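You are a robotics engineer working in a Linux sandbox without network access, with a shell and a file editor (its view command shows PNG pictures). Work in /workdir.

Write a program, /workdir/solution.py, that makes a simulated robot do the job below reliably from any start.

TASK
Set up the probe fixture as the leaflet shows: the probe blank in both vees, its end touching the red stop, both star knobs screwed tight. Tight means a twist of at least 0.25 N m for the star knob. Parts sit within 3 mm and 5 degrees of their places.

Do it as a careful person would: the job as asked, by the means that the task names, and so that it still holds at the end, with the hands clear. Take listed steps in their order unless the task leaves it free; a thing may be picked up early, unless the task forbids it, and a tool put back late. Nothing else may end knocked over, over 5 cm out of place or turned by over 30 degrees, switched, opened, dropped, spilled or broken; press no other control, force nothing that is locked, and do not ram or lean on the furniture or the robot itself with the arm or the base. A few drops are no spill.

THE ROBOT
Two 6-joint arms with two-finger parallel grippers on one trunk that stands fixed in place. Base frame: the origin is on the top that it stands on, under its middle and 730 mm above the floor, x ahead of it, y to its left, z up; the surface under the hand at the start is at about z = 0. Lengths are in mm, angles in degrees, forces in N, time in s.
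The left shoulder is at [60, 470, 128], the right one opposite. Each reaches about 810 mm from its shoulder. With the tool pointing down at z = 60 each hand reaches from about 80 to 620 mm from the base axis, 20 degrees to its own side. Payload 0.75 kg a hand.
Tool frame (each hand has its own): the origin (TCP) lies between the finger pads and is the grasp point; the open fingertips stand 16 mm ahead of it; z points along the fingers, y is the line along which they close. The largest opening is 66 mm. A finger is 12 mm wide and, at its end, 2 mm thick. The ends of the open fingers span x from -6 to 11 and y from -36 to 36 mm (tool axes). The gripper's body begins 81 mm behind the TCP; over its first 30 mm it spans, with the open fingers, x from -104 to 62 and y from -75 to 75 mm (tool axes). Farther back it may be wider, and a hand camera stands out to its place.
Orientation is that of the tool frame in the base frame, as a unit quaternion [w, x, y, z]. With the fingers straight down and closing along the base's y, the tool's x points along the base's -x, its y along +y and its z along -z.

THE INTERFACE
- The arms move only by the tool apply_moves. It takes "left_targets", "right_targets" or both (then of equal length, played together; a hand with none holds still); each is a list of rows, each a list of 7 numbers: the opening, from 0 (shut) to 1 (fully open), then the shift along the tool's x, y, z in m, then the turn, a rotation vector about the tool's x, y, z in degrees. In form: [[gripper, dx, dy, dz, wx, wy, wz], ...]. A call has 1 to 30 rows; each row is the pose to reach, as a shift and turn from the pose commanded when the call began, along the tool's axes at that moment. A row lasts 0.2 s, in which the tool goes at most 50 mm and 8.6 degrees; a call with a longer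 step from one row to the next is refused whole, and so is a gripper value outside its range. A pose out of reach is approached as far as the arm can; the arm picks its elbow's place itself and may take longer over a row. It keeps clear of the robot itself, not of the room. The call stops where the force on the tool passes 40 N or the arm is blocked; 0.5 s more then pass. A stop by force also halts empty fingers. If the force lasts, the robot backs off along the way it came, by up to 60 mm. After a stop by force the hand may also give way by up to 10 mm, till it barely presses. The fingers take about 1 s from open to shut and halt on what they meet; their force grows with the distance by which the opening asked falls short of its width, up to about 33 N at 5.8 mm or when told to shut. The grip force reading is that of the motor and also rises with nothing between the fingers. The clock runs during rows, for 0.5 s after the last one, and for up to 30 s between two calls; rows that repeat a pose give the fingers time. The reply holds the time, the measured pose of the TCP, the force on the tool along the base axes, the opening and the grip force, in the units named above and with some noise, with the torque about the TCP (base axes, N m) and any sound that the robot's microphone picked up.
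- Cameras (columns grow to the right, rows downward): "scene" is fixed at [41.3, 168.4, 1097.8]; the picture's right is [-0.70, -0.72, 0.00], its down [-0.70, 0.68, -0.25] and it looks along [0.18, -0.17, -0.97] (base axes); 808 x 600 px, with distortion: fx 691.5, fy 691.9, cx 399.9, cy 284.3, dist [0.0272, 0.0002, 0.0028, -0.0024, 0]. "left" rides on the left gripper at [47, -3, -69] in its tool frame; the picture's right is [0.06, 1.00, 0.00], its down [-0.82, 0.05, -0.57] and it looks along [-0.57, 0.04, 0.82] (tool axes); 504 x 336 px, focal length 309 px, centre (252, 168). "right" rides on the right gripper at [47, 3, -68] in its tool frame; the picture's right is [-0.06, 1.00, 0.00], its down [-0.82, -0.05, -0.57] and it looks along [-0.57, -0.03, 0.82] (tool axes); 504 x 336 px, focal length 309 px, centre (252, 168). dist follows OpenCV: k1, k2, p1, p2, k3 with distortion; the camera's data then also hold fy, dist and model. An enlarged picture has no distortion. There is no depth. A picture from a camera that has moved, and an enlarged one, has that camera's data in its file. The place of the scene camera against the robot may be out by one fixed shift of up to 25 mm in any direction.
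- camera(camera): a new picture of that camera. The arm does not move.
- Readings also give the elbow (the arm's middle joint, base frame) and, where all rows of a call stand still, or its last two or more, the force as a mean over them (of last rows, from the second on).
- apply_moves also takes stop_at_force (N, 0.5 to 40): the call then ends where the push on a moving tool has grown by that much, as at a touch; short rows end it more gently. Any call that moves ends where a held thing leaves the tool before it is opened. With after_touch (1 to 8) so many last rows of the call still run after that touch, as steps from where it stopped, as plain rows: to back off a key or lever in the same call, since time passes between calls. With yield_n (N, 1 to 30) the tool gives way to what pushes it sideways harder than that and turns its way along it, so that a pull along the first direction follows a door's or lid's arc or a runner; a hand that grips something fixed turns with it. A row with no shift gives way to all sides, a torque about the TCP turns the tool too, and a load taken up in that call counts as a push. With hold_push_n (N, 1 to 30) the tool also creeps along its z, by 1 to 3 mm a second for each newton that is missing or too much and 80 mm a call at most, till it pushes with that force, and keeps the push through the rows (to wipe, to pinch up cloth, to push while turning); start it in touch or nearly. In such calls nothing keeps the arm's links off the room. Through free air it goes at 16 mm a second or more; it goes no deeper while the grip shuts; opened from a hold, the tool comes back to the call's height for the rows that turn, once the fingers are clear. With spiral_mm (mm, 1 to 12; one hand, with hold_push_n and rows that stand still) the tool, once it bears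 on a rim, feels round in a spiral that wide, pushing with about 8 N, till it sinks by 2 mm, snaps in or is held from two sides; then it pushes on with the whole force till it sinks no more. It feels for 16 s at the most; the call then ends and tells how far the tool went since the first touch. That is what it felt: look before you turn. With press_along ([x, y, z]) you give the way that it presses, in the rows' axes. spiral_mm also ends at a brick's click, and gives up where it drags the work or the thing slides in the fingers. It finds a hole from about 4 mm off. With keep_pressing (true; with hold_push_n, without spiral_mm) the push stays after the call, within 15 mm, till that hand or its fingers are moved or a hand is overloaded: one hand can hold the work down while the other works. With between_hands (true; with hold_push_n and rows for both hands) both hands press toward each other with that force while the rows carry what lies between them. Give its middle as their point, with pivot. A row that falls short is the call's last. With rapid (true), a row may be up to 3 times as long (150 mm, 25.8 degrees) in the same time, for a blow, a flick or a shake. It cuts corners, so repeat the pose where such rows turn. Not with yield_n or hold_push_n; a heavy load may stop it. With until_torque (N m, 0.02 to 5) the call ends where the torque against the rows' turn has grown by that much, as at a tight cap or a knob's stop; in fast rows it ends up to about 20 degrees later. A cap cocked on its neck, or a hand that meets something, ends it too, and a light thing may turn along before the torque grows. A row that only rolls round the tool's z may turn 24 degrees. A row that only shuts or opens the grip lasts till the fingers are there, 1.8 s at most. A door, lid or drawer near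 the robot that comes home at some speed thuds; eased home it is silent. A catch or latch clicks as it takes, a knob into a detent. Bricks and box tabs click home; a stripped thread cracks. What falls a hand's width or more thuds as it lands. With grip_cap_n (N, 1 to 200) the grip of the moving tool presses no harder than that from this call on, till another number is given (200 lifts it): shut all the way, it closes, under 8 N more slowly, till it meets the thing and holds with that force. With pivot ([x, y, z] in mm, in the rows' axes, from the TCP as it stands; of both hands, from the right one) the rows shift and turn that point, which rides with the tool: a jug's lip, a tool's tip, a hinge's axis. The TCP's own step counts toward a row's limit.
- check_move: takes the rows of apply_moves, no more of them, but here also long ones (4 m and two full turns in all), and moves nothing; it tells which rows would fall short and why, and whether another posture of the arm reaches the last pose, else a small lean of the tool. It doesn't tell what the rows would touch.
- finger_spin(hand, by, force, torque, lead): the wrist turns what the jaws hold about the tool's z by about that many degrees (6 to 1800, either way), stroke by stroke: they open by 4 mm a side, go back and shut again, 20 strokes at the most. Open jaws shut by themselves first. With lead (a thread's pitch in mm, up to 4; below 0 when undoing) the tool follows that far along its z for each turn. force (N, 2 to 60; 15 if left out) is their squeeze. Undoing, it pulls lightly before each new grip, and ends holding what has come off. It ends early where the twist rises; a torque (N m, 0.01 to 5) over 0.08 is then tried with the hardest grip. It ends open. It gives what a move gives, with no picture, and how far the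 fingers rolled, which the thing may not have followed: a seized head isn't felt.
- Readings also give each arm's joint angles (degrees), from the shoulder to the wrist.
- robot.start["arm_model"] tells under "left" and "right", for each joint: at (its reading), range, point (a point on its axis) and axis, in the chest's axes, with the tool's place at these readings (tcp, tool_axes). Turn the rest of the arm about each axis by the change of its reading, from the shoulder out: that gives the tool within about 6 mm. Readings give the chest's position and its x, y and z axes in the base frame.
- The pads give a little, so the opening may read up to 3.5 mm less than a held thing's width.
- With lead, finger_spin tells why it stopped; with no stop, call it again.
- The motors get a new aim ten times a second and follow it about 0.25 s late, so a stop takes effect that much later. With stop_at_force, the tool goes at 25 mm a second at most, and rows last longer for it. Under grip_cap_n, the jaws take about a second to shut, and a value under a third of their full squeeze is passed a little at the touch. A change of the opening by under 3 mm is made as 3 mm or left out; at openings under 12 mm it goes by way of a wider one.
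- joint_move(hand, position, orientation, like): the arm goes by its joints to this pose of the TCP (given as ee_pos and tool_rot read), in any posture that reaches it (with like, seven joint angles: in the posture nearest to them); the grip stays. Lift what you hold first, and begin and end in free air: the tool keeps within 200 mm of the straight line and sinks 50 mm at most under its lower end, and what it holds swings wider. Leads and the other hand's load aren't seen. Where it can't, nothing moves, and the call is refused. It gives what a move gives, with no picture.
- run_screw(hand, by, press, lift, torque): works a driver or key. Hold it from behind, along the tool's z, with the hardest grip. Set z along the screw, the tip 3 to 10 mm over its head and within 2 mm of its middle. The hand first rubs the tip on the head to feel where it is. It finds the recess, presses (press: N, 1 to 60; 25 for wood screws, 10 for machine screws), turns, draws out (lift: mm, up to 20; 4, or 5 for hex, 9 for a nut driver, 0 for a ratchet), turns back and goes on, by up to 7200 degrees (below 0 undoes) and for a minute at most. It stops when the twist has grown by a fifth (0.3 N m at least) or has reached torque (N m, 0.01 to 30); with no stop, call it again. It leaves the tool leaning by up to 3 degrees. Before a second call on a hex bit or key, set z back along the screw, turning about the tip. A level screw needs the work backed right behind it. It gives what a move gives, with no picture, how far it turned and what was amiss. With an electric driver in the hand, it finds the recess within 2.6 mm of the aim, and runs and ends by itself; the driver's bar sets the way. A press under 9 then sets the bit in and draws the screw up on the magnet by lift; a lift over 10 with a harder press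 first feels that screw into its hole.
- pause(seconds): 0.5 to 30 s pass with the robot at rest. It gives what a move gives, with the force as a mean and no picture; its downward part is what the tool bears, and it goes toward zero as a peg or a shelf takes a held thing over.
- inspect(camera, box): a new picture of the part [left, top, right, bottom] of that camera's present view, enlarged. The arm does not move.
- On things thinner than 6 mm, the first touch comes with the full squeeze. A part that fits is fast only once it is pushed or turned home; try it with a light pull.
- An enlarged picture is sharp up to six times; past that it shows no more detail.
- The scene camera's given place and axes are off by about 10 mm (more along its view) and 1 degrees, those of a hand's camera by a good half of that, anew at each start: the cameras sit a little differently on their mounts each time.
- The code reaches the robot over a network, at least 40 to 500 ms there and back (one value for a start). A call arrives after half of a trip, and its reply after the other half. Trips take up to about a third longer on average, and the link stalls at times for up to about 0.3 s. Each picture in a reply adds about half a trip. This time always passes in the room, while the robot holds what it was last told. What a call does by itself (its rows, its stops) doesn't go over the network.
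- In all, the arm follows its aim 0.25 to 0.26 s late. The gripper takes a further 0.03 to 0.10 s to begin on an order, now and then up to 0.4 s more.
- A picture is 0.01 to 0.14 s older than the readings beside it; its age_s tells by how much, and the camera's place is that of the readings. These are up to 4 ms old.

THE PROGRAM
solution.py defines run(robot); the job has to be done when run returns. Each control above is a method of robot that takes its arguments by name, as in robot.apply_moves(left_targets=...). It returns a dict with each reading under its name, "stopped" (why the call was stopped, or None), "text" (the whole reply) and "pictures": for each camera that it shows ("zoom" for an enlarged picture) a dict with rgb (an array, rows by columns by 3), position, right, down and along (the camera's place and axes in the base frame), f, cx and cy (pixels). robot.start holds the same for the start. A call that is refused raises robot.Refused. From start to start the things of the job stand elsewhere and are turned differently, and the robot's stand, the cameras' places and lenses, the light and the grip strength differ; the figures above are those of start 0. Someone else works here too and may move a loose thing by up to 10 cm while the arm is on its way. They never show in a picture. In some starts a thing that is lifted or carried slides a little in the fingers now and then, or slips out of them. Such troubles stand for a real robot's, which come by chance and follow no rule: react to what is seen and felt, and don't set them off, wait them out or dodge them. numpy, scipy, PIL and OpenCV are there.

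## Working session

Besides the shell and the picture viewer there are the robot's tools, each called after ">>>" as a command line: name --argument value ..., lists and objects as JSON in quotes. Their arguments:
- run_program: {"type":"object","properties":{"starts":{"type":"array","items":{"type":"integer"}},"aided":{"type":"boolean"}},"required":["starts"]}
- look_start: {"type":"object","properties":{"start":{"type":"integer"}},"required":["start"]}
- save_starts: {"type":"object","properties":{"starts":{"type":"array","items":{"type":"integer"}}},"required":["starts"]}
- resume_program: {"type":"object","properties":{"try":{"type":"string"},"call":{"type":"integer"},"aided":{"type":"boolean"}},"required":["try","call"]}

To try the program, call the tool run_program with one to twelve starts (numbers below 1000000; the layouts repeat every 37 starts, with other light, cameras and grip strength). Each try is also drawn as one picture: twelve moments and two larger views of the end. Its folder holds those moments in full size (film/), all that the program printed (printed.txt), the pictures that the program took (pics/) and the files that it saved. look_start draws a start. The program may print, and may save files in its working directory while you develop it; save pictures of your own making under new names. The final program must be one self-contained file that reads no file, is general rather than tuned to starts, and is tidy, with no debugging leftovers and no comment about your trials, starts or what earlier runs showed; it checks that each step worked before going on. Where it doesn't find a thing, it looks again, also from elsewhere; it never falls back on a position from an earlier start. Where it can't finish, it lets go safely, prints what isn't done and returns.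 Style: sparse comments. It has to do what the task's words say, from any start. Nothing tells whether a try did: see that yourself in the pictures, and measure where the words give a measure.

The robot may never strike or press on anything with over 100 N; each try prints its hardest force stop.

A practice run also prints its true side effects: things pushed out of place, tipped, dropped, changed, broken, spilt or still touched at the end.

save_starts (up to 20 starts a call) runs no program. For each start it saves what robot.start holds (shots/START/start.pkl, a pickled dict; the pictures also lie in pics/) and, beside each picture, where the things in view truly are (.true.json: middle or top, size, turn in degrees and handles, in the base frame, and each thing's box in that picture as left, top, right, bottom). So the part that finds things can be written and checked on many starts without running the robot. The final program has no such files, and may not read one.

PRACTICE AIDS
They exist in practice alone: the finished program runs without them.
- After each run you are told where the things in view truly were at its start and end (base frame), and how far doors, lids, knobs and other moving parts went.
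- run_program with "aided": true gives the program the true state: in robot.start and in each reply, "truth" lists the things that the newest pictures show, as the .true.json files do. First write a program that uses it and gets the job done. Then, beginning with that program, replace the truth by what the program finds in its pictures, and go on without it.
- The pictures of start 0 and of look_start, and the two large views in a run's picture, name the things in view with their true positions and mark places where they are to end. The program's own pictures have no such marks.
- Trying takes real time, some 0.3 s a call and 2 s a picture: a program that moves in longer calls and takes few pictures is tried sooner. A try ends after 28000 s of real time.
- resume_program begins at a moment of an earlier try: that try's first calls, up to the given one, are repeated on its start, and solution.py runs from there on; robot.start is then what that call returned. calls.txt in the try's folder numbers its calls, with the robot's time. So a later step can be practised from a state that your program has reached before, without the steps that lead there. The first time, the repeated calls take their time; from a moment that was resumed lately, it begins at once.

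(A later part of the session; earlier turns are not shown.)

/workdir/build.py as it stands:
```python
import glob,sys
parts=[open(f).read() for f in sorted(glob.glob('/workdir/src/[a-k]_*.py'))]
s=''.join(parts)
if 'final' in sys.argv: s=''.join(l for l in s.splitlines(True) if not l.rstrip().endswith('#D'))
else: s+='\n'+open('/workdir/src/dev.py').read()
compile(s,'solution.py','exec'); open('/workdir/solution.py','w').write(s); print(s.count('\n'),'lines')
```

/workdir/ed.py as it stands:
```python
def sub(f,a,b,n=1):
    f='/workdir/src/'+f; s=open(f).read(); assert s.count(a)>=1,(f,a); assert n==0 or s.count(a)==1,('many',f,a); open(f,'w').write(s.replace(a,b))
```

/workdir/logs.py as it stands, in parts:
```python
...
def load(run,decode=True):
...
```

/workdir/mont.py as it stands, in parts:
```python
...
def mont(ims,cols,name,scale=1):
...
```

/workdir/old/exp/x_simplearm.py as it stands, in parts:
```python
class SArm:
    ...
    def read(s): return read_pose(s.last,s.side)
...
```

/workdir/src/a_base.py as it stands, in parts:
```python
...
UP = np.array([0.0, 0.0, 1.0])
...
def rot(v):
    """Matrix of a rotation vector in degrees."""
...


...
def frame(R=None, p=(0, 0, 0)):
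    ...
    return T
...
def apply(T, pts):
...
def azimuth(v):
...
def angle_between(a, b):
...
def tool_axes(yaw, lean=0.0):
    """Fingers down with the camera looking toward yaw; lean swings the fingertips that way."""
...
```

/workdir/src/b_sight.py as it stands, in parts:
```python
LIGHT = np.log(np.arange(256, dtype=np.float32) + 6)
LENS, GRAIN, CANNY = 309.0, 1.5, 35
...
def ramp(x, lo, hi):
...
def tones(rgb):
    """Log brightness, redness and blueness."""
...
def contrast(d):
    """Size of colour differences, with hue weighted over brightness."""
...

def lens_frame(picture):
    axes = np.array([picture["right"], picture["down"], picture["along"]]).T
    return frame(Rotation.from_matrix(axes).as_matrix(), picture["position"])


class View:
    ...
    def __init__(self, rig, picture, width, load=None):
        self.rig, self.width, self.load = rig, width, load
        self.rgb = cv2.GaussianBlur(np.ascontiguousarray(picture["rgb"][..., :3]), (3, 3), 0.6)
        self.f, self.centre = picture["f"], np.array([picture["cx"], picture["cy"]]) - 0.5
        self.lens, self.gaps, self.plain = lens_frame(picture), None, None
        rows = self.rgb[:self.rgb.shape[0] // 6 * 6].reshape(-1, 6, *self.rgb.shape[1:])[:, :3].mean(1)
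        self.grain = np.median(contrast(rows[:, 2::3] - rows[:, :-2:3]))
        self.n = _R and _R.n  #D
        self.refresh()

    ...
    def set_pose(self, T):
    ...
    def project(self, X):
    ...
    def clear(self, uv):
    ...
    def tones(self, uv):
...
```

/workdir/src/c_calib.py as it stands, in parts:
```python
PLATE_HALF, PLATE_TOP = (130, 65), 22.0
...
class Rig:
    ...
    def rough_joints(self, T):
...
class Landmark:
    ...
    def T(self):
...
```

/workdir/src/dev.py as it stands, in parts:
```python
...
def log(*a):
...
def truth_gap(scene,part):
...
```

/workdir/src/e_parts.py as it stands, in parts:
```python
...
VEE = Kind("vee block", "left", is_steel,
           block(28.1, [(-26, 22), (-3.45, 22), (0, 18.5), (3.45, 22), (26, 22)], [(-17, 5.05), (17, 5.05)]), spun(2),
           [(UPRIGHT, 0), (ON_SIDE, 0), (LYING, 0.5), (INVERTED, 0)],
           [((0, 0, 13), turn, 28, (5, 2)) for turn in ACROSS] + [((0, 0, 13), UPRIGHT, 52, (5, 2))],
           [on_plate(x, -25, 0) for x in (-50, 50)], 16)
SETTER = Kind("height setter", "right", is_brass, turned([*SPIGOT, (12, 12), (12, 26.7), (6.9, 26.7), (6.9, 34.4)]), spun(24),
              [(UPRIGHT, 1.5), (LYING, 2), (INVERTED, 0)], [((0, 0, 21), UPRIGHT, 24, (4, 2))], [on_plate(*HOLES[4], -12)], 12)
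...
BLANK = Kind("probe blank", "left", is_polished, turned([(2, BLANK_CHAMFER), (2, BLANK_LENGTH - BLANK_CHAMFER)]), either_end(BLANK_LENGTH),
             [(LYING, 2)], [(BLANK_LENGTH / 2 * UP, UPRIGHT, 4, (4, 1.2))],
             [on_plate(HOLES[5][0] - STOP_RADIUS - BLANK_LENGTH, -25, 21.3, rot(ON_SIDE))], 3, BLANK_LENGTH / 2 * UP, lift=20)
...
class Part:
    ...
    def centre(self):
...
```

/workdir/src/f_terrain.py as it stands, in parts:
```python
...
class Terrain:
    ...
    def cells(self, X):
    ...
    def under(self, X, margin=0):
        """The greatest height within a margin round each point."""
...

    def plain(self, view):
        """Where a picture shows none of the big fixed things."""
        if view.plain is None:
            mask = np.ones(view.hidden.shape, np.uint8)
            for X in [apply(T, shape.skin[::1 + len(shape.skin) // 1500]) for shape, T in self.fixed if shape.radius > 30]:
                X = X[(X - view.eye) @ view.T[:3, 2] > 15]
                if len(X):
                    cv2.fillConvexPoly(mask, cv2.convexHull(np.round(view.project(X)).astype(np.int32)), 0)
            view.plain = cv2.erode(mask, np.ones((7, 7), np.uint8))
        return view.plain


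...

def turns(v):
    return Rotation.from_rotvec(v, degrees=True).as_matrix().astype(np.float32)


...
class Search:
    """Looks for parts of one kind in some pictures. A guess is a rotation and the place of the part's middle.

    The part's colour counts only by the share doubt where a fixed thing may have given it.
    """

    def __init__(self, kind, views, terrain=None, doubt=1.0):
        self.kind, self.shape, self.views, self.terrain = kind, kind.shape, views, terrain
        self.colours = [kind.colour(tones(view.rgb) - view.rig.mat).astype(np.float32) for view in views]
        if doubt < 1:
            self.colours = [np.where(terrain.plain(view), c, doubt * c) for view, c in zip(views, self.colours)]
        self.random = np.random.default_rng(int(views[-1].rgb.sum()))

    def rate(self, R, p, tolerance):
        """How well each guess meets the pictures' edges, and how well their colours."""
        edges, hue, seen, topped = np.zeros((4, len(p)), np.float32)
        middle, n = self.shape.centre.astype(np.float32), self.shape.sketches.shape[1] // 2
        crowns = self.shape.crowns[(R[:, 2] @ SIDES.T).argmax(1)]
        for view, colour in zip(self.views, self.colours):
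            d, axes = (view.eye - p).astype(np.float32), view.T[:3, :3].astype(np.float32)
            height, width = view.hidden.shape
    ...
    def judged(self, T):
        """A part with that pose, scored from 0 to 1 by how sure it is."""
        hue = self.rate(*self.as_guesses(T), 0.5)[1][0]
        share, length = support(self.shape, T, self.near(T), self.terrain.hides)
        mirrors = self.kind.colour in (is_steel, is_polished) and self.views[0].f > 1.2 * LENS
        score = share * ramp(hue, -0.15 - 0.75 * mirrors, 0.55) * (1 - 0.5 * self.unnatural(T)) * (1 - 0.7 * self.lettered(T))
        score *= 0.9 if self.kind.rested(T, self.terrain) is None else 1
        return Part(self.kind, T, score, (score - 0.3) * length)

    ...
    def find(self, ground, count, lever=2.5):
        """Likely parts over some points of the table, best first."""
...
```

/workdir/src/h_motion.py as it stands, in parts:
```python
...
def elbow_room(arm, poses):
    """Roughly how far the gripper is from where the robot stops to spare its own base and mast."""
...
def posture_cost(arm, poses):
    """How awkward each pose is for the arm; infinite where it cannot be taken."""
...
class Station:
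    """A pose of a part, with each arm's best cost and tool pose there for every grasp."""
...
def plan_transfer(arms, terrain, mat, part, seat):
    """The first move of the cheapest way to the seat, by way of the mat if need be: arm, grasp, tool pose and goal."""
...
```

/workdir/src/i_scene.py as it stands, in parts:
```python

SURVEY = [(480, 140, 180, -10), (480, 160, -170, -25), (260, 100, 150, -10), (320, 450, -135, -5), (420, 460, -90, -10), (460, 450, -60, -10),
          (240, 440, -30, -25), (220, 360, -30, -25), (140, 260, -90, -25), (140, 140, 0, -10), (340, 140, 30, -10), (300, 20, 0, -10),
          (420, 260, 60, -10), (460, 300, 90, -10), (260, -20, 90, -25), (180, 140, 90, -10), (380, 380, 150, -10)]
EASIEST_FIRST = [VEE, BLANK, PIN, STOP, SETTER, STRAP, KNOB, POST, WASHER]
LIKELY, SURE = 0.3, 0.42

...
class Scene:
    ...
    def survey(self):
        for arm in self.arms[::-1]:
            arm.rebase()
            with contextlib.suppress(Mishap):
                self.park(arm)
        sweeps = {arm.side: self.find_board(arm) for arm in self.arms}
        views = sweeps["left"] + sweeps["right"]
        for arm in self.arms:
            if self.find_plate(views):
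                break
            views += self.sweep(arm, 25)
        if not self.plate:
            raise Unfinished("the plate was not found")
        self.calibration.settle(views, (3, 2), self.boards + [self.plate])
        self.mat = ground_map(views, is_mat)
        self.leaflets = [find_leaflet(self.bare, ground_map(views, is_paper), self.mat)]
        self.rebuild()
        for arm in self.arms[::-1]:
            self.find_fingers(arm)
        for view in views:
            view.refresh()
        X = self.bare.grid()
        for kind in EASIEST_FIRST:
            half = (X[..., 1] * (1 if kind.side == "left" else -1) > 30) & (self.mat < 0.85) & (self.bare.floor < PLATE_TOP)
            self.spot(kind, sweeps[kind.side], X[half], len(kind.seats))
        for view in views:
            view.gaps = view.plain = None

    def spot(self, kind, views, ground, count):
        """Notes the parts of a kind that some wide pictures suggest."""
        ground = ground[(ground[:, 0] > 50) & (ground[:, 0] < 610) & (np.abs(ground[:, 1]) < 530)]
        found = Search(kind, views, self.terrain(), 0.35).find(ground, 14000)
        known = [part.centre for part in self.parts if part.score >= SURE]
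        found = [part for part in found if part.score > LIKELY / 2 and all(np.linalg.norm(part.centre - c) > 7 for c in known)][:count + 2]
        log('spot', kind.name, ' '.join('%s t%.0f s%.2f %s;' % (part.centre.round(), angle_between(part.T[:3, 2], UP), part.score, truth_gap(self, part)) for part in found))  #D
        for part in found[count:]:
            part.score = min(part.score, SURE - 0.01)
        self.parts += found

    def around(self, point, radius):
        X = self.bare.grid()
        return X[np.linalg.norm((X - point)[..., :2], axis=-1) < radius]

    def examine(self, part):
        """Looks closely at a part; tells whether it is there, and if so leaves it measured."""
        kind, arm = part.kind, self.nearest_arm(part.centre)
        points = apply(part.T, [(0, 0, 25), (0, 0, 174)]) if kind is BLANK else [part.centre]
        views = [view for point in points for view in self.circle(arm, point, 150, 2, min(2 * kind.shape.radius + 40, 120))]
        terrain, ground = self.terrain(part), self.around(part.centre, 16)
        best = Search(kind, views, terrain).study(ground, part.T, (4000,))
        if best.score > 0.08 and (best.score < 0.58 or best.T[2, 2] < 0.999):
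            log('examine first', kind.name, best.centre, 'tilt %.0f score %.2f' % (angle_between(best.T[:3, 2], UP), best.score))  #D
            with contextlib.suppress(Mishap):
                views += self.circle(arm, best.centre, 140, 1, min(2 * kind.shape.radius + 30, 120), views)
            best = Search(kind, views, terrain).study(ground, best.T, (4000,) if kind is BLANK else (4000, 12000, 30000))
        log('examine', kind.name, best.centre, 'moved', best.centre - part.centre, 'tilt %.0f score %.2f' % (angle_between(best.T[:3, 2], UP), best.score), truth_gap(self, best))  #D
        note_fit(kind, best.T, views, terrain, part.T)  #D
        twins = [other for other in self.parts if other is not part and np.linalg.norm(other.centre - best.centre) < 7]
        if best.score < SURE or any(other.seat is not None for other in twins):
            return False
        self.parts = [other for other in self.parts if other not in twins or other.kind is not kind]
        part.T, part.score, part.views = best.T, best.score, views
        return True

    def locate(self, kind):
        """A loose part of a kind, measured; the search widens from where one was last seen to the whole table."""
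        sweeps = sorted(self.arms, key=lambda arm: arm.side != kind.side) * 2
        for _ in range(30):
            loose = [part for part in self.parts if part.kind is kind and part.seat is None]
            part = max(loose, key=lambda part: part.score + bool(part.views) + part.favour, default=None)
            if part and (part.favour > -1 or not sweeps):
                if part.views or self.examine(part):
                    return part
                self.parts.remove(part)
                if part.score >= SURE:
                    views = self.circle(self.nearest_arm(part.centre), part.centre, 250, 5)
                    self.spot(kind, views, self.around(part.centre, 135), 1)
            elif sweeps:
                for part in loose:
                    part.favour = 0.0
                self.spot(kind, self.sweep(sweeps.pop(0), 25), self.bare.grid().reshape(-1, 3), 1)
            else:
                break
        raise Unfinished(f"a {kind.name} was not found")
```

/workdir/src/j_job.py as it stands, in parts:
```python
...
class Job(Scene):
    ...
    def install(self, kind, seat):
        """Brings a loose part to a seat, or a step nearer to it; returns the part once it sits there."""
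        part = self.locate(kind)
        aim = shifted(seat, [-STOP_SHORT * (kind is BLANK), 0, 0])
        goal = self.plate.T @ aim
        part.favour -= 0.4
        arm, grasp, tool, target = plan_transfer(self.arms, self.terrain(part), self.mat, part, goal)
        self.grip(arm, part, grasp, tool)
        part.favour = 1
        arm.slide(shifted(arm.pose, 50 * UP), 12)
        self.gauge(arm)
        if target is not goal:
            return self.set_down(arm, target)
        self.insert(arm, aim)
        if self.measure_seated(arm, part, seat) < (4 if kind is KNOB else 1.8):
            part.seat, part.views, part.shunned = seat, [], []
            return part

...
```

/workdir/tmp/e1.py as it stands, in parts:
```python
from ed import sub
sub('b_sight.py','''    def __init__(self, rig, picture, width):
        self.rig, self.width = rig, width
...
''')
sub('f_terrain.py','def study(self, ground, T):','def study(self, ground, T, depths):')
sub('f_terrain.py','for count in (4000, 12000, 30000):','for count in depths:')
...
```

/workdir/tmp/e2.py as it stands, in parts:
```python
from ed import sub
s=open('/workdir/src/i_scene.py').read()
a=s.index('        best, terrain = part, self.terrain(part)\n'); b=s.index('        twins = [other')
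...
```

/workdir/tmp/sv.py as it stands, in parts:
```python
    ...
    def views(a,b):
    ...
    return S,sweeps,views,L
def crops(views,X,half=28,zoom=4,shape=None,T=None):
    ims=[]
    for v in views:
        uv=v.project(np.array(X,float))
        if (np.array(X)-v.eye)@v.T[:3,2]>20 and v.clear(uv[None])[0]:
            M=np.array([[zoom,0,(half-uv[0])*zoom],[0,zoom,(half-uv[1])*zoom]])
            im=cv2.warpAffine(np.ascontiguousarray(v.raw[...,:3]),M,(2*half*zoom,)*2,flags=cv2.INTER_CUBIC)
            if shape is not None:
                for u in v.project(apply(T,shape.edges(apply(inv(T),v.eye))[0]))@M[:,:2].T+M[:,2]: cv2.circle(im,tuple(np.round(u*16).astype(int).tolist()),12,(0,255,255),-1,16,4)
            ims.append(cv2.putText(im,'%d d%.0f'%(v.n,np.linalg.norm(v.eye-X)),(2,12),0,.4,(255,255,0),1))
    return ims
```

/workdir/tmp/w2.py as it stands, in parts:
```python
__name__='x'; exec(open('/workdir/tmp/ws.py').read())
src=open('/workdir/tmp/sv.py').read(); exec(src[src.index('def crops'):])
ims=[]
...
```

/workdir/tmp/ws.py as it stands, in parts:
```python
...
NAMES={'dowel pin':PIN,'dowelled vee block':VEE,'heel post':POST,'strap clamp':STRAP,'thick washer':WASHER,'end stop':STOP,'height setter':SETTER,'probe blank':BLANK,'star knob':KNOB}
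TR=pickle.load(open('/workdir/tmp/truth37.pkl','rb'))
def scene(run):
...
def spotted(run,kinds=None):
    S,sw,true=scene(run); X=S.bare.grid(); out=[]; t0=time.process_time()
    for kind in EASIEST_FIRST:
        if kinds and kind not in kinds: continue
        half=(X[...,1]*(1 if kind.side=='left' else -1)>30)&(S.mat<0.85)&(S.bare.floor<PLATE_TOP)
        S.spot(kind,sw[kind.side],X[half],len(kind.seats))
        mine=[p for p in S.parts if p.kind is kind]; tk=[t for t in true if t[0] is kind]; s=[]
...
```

View /workdir/tmp/m.png

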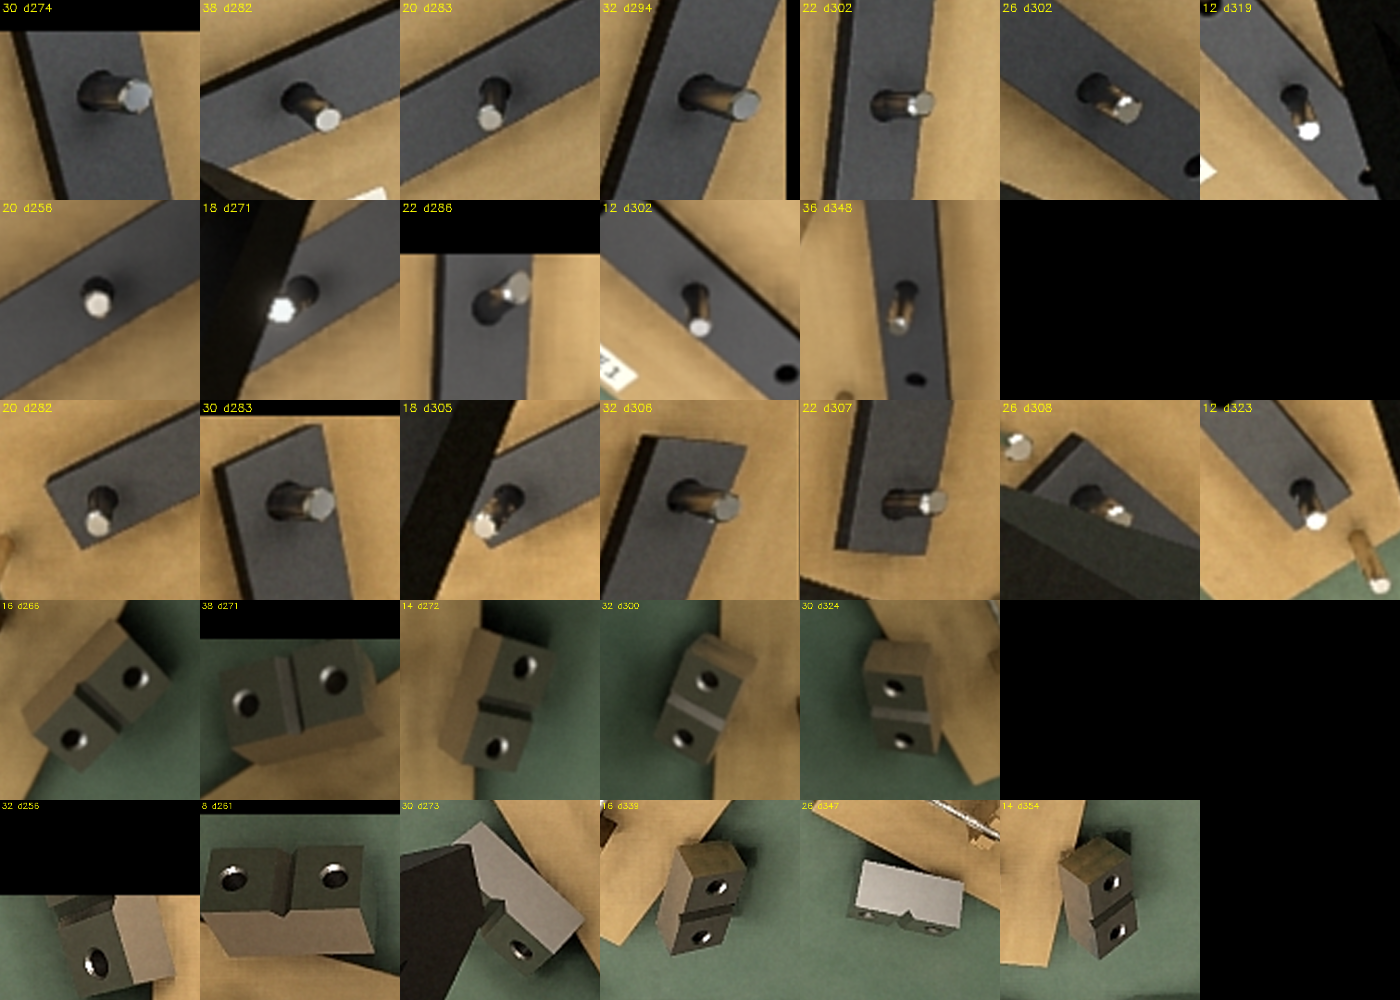

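```bash
cd /workdir && cat > tmp/e3.py <<'EOF'
from ed import sub
sub('f_terrain.py','''    def plain(self, view):
        """Where a picture shows none of the big fixed things."""
        if view.plain is None:
            mask = np.ones(view.hidden.shape, np.uint8)
            for X in [apply(T, shape.skin[::1 + len(shape.skin) // 1500]) for shape, T in self.fixed if shape.radius > 30]:
                X = X[(X - view.eye) @ view.T[:3, 2] > 15]
                if len(X):
                    cv2.fillConvexPoly(mask, cv2.convexHull(np.round(view.project(X)).astype(np.int32)), 0)
            view.plain = cv2.erode(mask, np.ones((7, 7), np.uint8))
        return view.plain
''','''    def owners(self, view):
        """For each pixel of a picture, the number of the big fixed thing that it shows, or zero."""
        if view.owners is None:
            mask = np.zeros(view.hidden.shape, np.uint8)
            for k, X in enumerate(apply(T, shape.skin[::1 + len(shape.skin) // 1500]) for shape, T in self.fixed if shape.radius > 30):
                X = X[(X - view.eye) @ view.T[:3, 2] > 15]
                if len(X):
                    cv2.fillConvexPoly(mask, cv2.convexHull(np.round(view.project(X)).astype(np.int32)), k + 1)
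            view.owners = cv2.dilate(mask, np.ones((7, 7), np.uint8))
        return view.owners
''')
sub('f_terrain.py','''    """Looks for parts of one kind in some pictures. A guess is a rotation and the place of the part's middle.

    The part's colour counts only by the share doubt where a fixed thing may have given it.
    """

    def __init__(self, kind, views, terrain=None, doubt=1.0):
        self.kind, self.shape, self.views, self.terrain = kind, kind.shape, views, terrain
        self.colours = [kind.colour(tones(view.rgb) - view.rig.mat).astype(np.float32) for view in views]
        if doubt < 1:
            self.colours = [np.where(terrain.plain(view), c, doubt * c) for view, c in zip(views, self.colours)]
        self.random = np.random.default_rng(int(views[-1].rgb.sum()))
''','''    """Looks for parts of one kind in some pictures. A guess is a rotation and the place of the part's middle."""

    def __init__(self, kind, views, terrain=None, wide=False):
        self.kind, self.shape, self.views, self.terrain, self.wide = kind, kind.shape, views, terrain, wide
        self.colours = [self.colouring(view) for view in views]
        self.random = np.random.default_rng(int(views[-1].rgb.sum()))

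    def colouring(self, view):
        """How much each pixel looks like the part. Flat steel mirrors any colour, and a fixed thing's own colour counts little."""
        colour = self.kind.colour(tones(view.rgb) - view.rig.mat).astype(np.float32)
        if self.wide:
            if self.kind is VEE:
                colour = np.maximum(colour, ODD * oddness(view.rgb))
            owners = self.terrain.owners(view)
            for k in set(np.unique(owners)) - {0}:
                c = colour[owners == k]
                usual = np.percentile(c, 92)
                colour[owners == k] = np.maximum(0.35 * c, ramp(c, usual + 0.05, usual + 0.4))
        return colour
''')
sub('f_terrain.py','''def turns(v):''','''ODD = 0.6


def turns(v):''')
sub('f_terrain.py',"mirrors = self.kind.colour in (is_steel, is_polished) and self.views[0].f > 1.2 * LENS","mirrors = self.kind.colour in (is_steel, is_polished) and not self.wide")
sub('b_sight.py','self.lens, self.gaps, self.plain =','self.lens, self.gaps, self.owners =')
sub('b_sight.py','''def lens_frame(picture):''','''def oddness(rgb):
    """How much each pixel stands out from its wider surroundings."""
    usual = cv2.resize(cv2.medianBlur(np.ascontiguousarray(rgb[::2, ::2]), 51), rgb.shape[1::-1])
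    return ramp(contrast(LIGHT[rgb] - LIGHT[usual]), 0.1, 0.3)


def lens_frame(picture):''')
sub('i_scene.py','view.gaps = view.plain = None','view.gaps = view.owners = None')
s=open('/workdir/src/i_scene.py').read()
a=s.index('    def spot(self'); b=s.index('    def around(')
new='''    def spot(self, kind, views, ground, count):
        """Notes the parts of a kind that some wide pictures suggest; the search is deepened while some are missing."""
        ground, doubtful = ground[(ground[:, 0] > 40) & (ground[:, 0] < 610) & (np.abs(ground[:, 1]) < 530)], []
        for guesses in (14000, 50000):
            terrain = self.terrain()
            free = terrain.under(ground) <= np.maximum(self.bare.under(ground), terrain.floor[terrain.cells(ground)])
            for part in Search(kind, views, terrain, True).find(ground[free], guesses):
                if part.score > LIKELY / 2 and not any(other.score >= SURE for other in self.twins(part)):
                    log('spot', kind.name, guesses, '%s t%.0f s%.2f %s;' % (part.centre.round(), angle_between(part.T[:3, 2], UP), part.score, truth_gap(self, part)))  #D
                    sure = part.score >= SURE and count > 0
                    (self.parts if sure else doubtful).append(part)
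                    count -= sure
            if not count:
                break
        for part in sorted(doubtful, key=lambda part: -part.score)[:count + 2]:
            if not any(other.kind is kind for other in self.twins(part)):
                part.score = min(part.score, SURE - 0.01)
                self.parts.append(part)

    def twins(self, part):
        return [other for other in self.parts if np.linalg.norm(other.centre - part.centre) < 7]

'''
s=s[:a]+new+s[b:]
s=s.replace("twins = [other for other in self.parts if other is not part and np.linalg.norm(other.centre - best.centre) < 7]","twins = [other for other in self.twins(best) if other is not part]")
open('/workdir/src/i_scene.py','w').write(s)
EOF
python tmp/e3.py; python build.py; export OMP_NUM_THREADS=1; (timeout 570 python tmp/ws.py L 017_start{0,1,10,14,22,28} 015_start{0,1,10,14,16,22} > tmp/o1.txt 2>&1 &) ; timeout 570 python tmp/ws.py L 017_start{30,32,34,36,4,9} 015_start{28,32,34,36,4,9} > tmp/o2.txt 2>&1; sleep 15; cat tmp/o1.txt tmp/o2.txt | cut -c1-250
```

```text
2227 lines
017_start0 26s 
017_start1 28s 
017_start10 29s 
017_start14 35s 
017_start22 32s 
017_start28 40s pin MISS[113, 354, 15]
015_start0 26s 
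015_start1 25s 
015_start10 42s 
015_start14 36s 
015_start16 33s pin MISS[149, 357, 15]
017_start30 29s 
017_start32 33s 
017_start34 31s 
017_start36 32s 
017_start4 31s 
017_start9 28s 
015_start28 37s pin MISS[113, 354, 15]
015_start32 28s 
015_start34 27s 
015_start36 32s 
015_start4 27s 
015_start9 24s 
```

```bash
cd /workdir && export OMP_NUM_THREADS=1 && cat > tmp/w3.py <<'EOF'
__name__='x'; exec(open('/workdir/tmp/ws.py').read())
src=open('/workdir/tmp/sv.py').read(); exec(src[src.index('def crops'):])
ims=[]
for run,X in (('017_start28',[113,354,15]),('015_start16',[149,357,15]),('017_start32',[88,365,15])):
    S,sw,true=scene(run); vs=sorted(sw['left'],key=lambda v:np.linalg.norm(v.eye-X))
    c=crops(vs,X,half=33,zoom=3)
    c=[cv2.resize(i,(200,200)) for i in c[:6]]; ims+=c+[np.zeros((200,200,3),np.uint8)]*(6-len(c))
mont(ims,6,'/workdir/tmp/m.png',1)
xs=np.arange(40,620,30); print('    '+' '.join('%3d'%x for x in xs))
for y in range(530,-11,-30):
    print('%3d '%y+' '.join('%3d'%sum(bool(v.clear(v.project(np.array([[x,y,20.]])))[0]) and np.linalg.norm(v.eye-[x,y,20])<400 and (np.array([x,y,20.])-v.eye)@v.T[:3,2]>20 for v in sw['left']) for x in xs))
P=np.array([t['centre'] for s in range(37) for t in TR[s] if t['name'] in NAMES and t['centre'][1]>0]); print(P.min(0),P.max(0), P[P[:,0]<200].round().tolist())
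P=np.array([t['centre'] for s in range(37) for t in TR[s] if t['name'] in NAMES and t['centre'][1]<0]); print(P.min(0),P.max(0), P[P[:,0]<200].round().tolist())
EOF
python tmp/w3.py
```

```text
     40  70 100 130 160 190 220 250 280 310 340 370 400 430 460 490 520 550 580 610
530   0   0   0   0   1   2   4   4   4   5   3   2   3   3   3   5   4   3   3   3
500   0   0   0   0   1   2   3   4   5   5   5   4   4   5   6   6   4   4   3   2
470   0   0   0   1   2   3   4   5   5   4   5   5   6   6   6   5   4   4   4   3
440   0   0   0   2   3   4   4   5   4   4   5   7   8   7   7   5   4   3   3   3
410   0   1   1   4   5   5   5   4   5   5   5   7   8   8   5   5   4   3   3   2
380   1   2   2   4   5   4   4   5   6   6   6   6   7   7   7   5   4   4   2   2
350   1   2   2   4   6   6   5   5   9   7   9   5   7   7   6   6   6   5   2   2
320   1   2   4   6   7   5   4   4   8   8   9   7   6   6   7   7   7   6   4   2
290   1   3   5   6   6   5   4   6   6  10   8   7   5   5   5   6   7   6   4   2
260   0   1   4   6   5   5   4   6   8  10  10  10   6   4   4   5   6   4   4   2
230   1   1   3   4   5   5   6   6   7   8   9   7   6   4   5   6   6   5   4   2
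200   1   2   2   4   4   4   6   6   7   6   7   5   4   3   4   6   6   4   3   2
170   2   2   2   4   4   4   5   5   6   7   6   6   6   4   4   5   4   3   3   1
140   2   3   3   5   5   5   6   6   7   7   8   6   6   4   4   4   4   3   2   1
110   3   3   3   5   5   5   5   6   7   7   8   7   6   4   4   4   4   3   1   1
 80   2   2   2   3   4   4   4   5   6   6   5   6   5   3   3   3   3   3   1   1
 50   1   1   1   2   3   2   2   4   5   6   6   6   5   4   3   2   2   3   1   1
 20   0   0   0   1   1   2   2   3   4   4   5   4   4   3   2   2   2   3   2   1
-10   0   0   0   1   1   3   2   3   3   3   2   3   1   2   2   2   2   3   2   1
[ 84. 131.   4.] [510. 488.  31.] [[183.0, 438.0, 4.0], [196.0, 476.0, 24.0], [192.0, 477.0, 24.0], [197.0, 485.0, 24.0], [177.0, 387.0, 15.0], [148.0, 358.0, 15.0], [168.0, 402.0, 4.0], [164.0, 380.0, 15.0], [107.0, 354.0, 15.0], [84.0, 364.0, 15.0]]
[ 174. -488.    6.] [569. -71.  31.] [[179.0, -238.0, 13.0], [174.0, -333.0, 13.0]]
```

View /workdir/tmp/m.png

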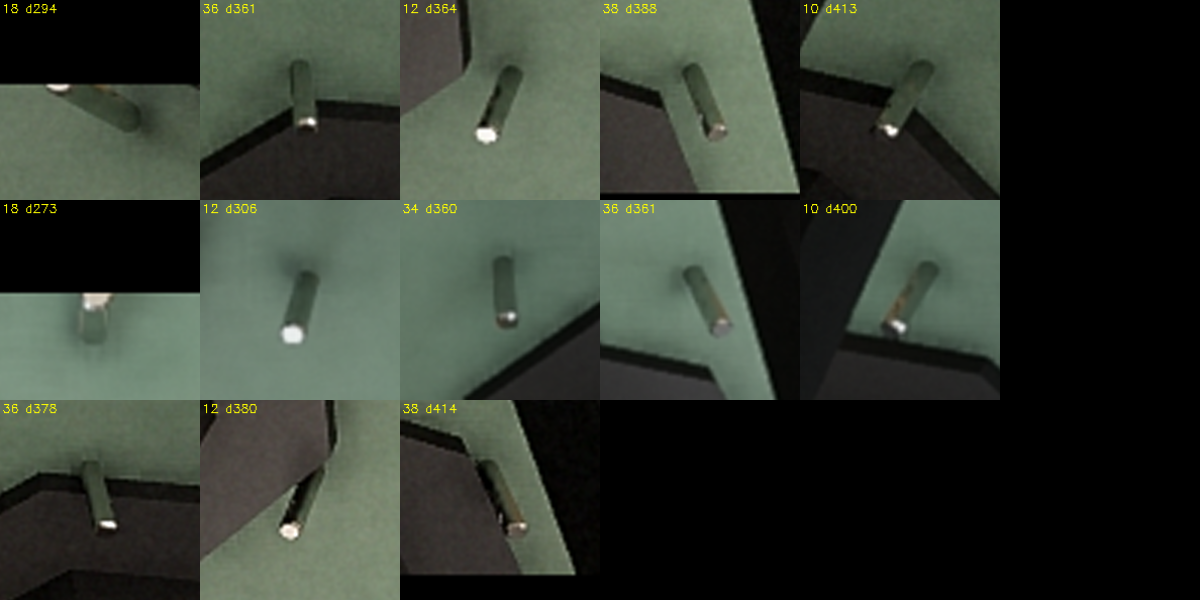

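```bash
cd /workdir && export OMP_NUM_THREADS=1 && cat > tmp/w4.py <<'EOF'
__name__='x'; exec(open('/workdir/tmp/ws.py').read())
S,sw,true=scene('017_start32'); arm=S.arms[0]; v0=sw['left'][0]
P=np.array([(x,y,20.) for x in range(70,220,10) for y in range(200,520,10) if np.hypot(x-60,y-470)>105])
def sees(T):
    v=copy.copy(v0); v.set_pose(T); d=np.linalg.norm(v.eye-P,axis=1)
    return v.clear(v.project(P))*((P-v.eye)@T[:3,2]>20)*ramp(d,400,290)
have=sum(sees(v.T) for v in sw['left'])
C=[]
for x in range(100,341,20):
  for y in range(160,461,20):
    for yaw in range(-180,180,15):
      for lean in (-25,-10,0,10):
        T=frame(tool_axes(yaw,lean),[x,y,195]); c=posture_cost(arm,T)
        if c<1.6 and elbow_room(arm,T)>25: C.append(((x,y,yaw,lean),float(c),sees(T@arm.rig.given_mount)))
print(len(C))
for _ in range(3):
    g=[(np.minimum(have+s,3.5).sum()-np.minimum(have,3.5).sum()-5*c) for _,c,s in C]; k=int(np.argmax(g)); have=have+C[k][2]; print(C[k][:2],g[k],arm.rig.rough_joints(frame(tool_axes(*C[k][0][2:]),[*C[k][0][:2],195])))
print([arm.rig.rough_joints(frame(tool_axes(yaw,lean),[x,y,195])).round()[[0,5]].tolist() for x,y,yaw,lean in SURVEY])
EOF
python tmp/w4.py
```

```text
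8583
((180, 320, -30, -25), 1.232318264561466) 120.63951185722512 [-44.88 -15.32 116.3   -6.4  103.2  -15.01]
((160, 280, -15, -25), 0.6854709604059895) 61.579945107926655 [-49.42 -14.08 115.14 -14.02  99.69 -34.25]
((160, 300, -30, -25), 1.1232705778509344) 21.691339327041447 [-50.81 -15.05 116.05  -8.84 102.41 -20.92]
[[-41.0, 140.0], [-44.0, 123.0], [-64.0, 145.0], [-7.0, 127.0], [-7.0, 82.0], [-7.0, 53.0], [-16.0, 14.0], [-33.0, -3.0], [-75.0, 15.0], [-71.0, -70.0], [-45.0, -75.0], [-59.0, -61.0], [-26.0, -85.0], [-19.0, -108.0], [-64.0, -151.0], [-68.0, -157.0], [-14.0, -163.0]]
```

```bash
cd /workdir && export OMP_NUM_THREADS=1 && cat > tmp/e4.py <<'EOF'
from ed import sub
s=open('/workdir/src/i_scene.py').read()
a=s.index('SURVEY = ['); b=s.index('EASIEST_FIRST')
s=s[:a]+'''SURVEY = [(480, 140, 180, -10), (480, 160, -170, -25), (260, 100, 150, -10), (320, 450, -135, -5), (420, 460, -90, -10), (460, 450, -60, -10),
          (240, 440, -30, -25), (220, 360, -30, -25), (180, 320, -30, -25), (160, 280, -15, -25), (140, 260, -90, -25), (140, 140, 0, -10),
          (340, 140, 30, -10), (300, 20, 0, -10), (420, 260, 60, -10), (460, 300, 90, -10), (260, -20, 90, -25), (180, 140, 90, -10),
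          (380, 380, 150, -10)]
'''+s[b:]
open('/workdir/src/i_scene.py','w').write(s)
sub('i_scene.py','''(X[..., 1] * (1 if kind.side == "left" else -1) > 30) & (self.mat < 0.85) & (self.bare.floor < PLATE_TOP)''','''(X[..., 1] * (1 if kind.side == "left" else -1) > 30) & (self.bare.floor < PLATE_TOP)''')
sub('i_scene.py','''            if part and (part.favour > -1 or not sweeps):
''','''            if part and (part.favour > -1 or not sweeps):
                part.favour -= 0.4
''')
sub('j_job.py','''        part.favour -= 0.4
''','')
EOF
python tmp/e4.py; python build.py; sed -i 's/&(S.mat<0.85)//' tmp/ws.py; (timeout 570 python tmp/ws.py A 017_start{28,22,9,36} 015_start{16,28} > tmp/o1.txt 2>&1 &) ; timeout 500 python t_plan.py 32 31 16; python -c "
import pickle
for t in pickle.load(open('tmp/truth37.pkl','rb'))[32]: print(t['name'],t['centre'],t.get('tilt'),t.get('yaw'))"; sleep 300; cat tmp/o1.txt
```

```text
2228 lines
32 pin l 9.7 40 40; height setter NO WAY
31 end stop NO WAY
16 pin l 3.4 30 30; pin l 3.4 30 30; setter r 15.9 50 40 relay; post r 5.1 40 50; post r 5.5 40 50
tooling plate [249.0, -27.0, 37.0] 0 124.0
dowel pin [246.0, 370.0, 24.0] 0 -10.0
dowel pin [84.0, 364.0, 15.0] 0 -94.0
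dowel pin [245.0, 240.0, 24.0] 0 -90.0
dowel pin [287.0, 198.0, 24.0] 0 -132.0
dowelled vee block [443.0, 344.0, 20.0] 0 59.0
heel post [321.0, -227.0, 22.0] 0 166.0
strap clamp [287.0, -273.0, 15.0] 0 -89.0
thick washer [240.0, -423.0, 19.0] 0 -89.0
dowelled vee block [304.0, 379.0, 20.0] 0 -118.0
heel post [373.0, -442.0, 31.0] 0 -73.0
strap clamp [212.0, -334.0, 15.0] 0 125.0
thick washer [241.0, -463.0, 19.0] 0 -89.0
end stop [425.0, -460.0, 31.0] 0 107.0
height setter [496.0, -248.0, 17.0] 180 112.0
probe blank [395.0, 265.0, 31.0] 0 -90.0
017_start28 73s 
017_start22 73s 
017_start9 71s 
017_start36 92s post low0.41
```

```bash
cd /workdir && export OMP_NUM_THREADS=1 && cat > tmp/w5.py <<'EOF'
__name__='x'; exec(open('/workdir/tmp/ws.py').read())
S,sw,true=scene('017_start32'); print(S.leaflets[0][:3,3],azimuth(S.leaflets[0][:3,1]))
for k,c,tilt in true:
    R=rot([tilt or 0,0,0])@(rot([0,90,0]) if k is BLANK else np.eye(3))
    if k is BLANK: R=rot([0,0,90])@R
    S.parts.append(Part(k,frame(R,c-R@k.shape.centre),.7))
p=[p for p in S.parts if p.kind is SETTER][0]; print(p.centre)
holds=p.kind.grasps,p.kind.widths,p.kind.flaws; t=S.terrain(p)
st=Station(S.arms,t,p,p.T,holds); print(np.sort(st.costs[1])[:10])
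for g in np.argsort(st.costs[1])[:6]: print(g,angle_between(st.tools[1,g][:3,2],-UP),azimuth(st.tools[1,g][:3,2]))
fits.log=print
try: print(plan_transfer(S.arms,t,S.mat,p,S.plate.T@SETTER.seats[0])[1])
except Mishap as m: print(m)
src=open('/workdir/tmp/sv.py').read(); exec(src[src.index('def crops'):])
vs=sorted(sw['right'],key=lambda v:np.linalg.norm(v.eye-p.centre))
mont([cv2.resize(i,(400,400)) for i in crops(vs,p.centre,half=120,zoom=2)[:3]],3,'/workdir/tmp/m.png',1)
for t in TR[31]: print(t['name'],t['centre'],t.get('tilt'),t.get('yaw')) if t['centre'][1]<0 else 0
EOF
python tmp/w5.py
```

```text
[488.  24.   0.] -4.000000000000002
[ 496.35 -250.49   17.  ]
[0.32 0.47 0.98 1.   1.13 1.14 1.73 1.78 1.88 1.93]
64 14.999999999999996 90.00000000000001
65 14.999999999999996 90.00000000000001
2 30.000000000000018 45.0
62 29.99999999999998 105.0
3 30.000000000000018 45.0
63 29.99999999999998 120.00000000000004
plan height setter right cost 16.7 tilts 40 50 relay [ 411.  -166.2   12. ]
60
tooling plate [277.0, -38.0, 37.0] 0 148.0
heel post [432.0, -201.0, 31.0] 0 60.0
thick washer [287.0, -365.0, 19.0] 0 -90.0
heel post [406.0, -257.0, 31.0] 0 -177.0
strap clamp [325.0, -211.0, 15.0] 0 -68.0
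thick washer [287.0, -405.0, 19.0] 0 -90.0
end stop [506.0, -303.0, 12.0] 96 -97.0
height setter [497.0, -436.0, 17.0] 0 166.0
star knob [380.0, -335.0, 22.0] 0 -90.0
```

View /workdir/tmp/m.png

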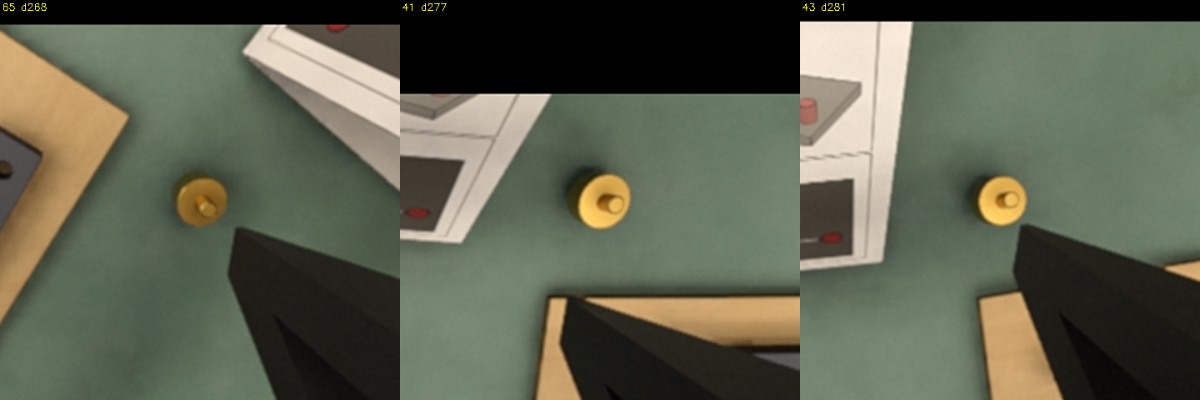

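```bash
cd /workdir && python lint.py | grep -v "unused local"; rm -rf old/src_run018; cp -r src old/src_run018; df -h /workdir | tail -1; du -sh runs
```

```text
never read: ['__getattr__', 'better', 'call', 'cover', 'marks', 'shifts']
/dev/vda        252G  6.3G   75G   8% /
4.1G	runs
```

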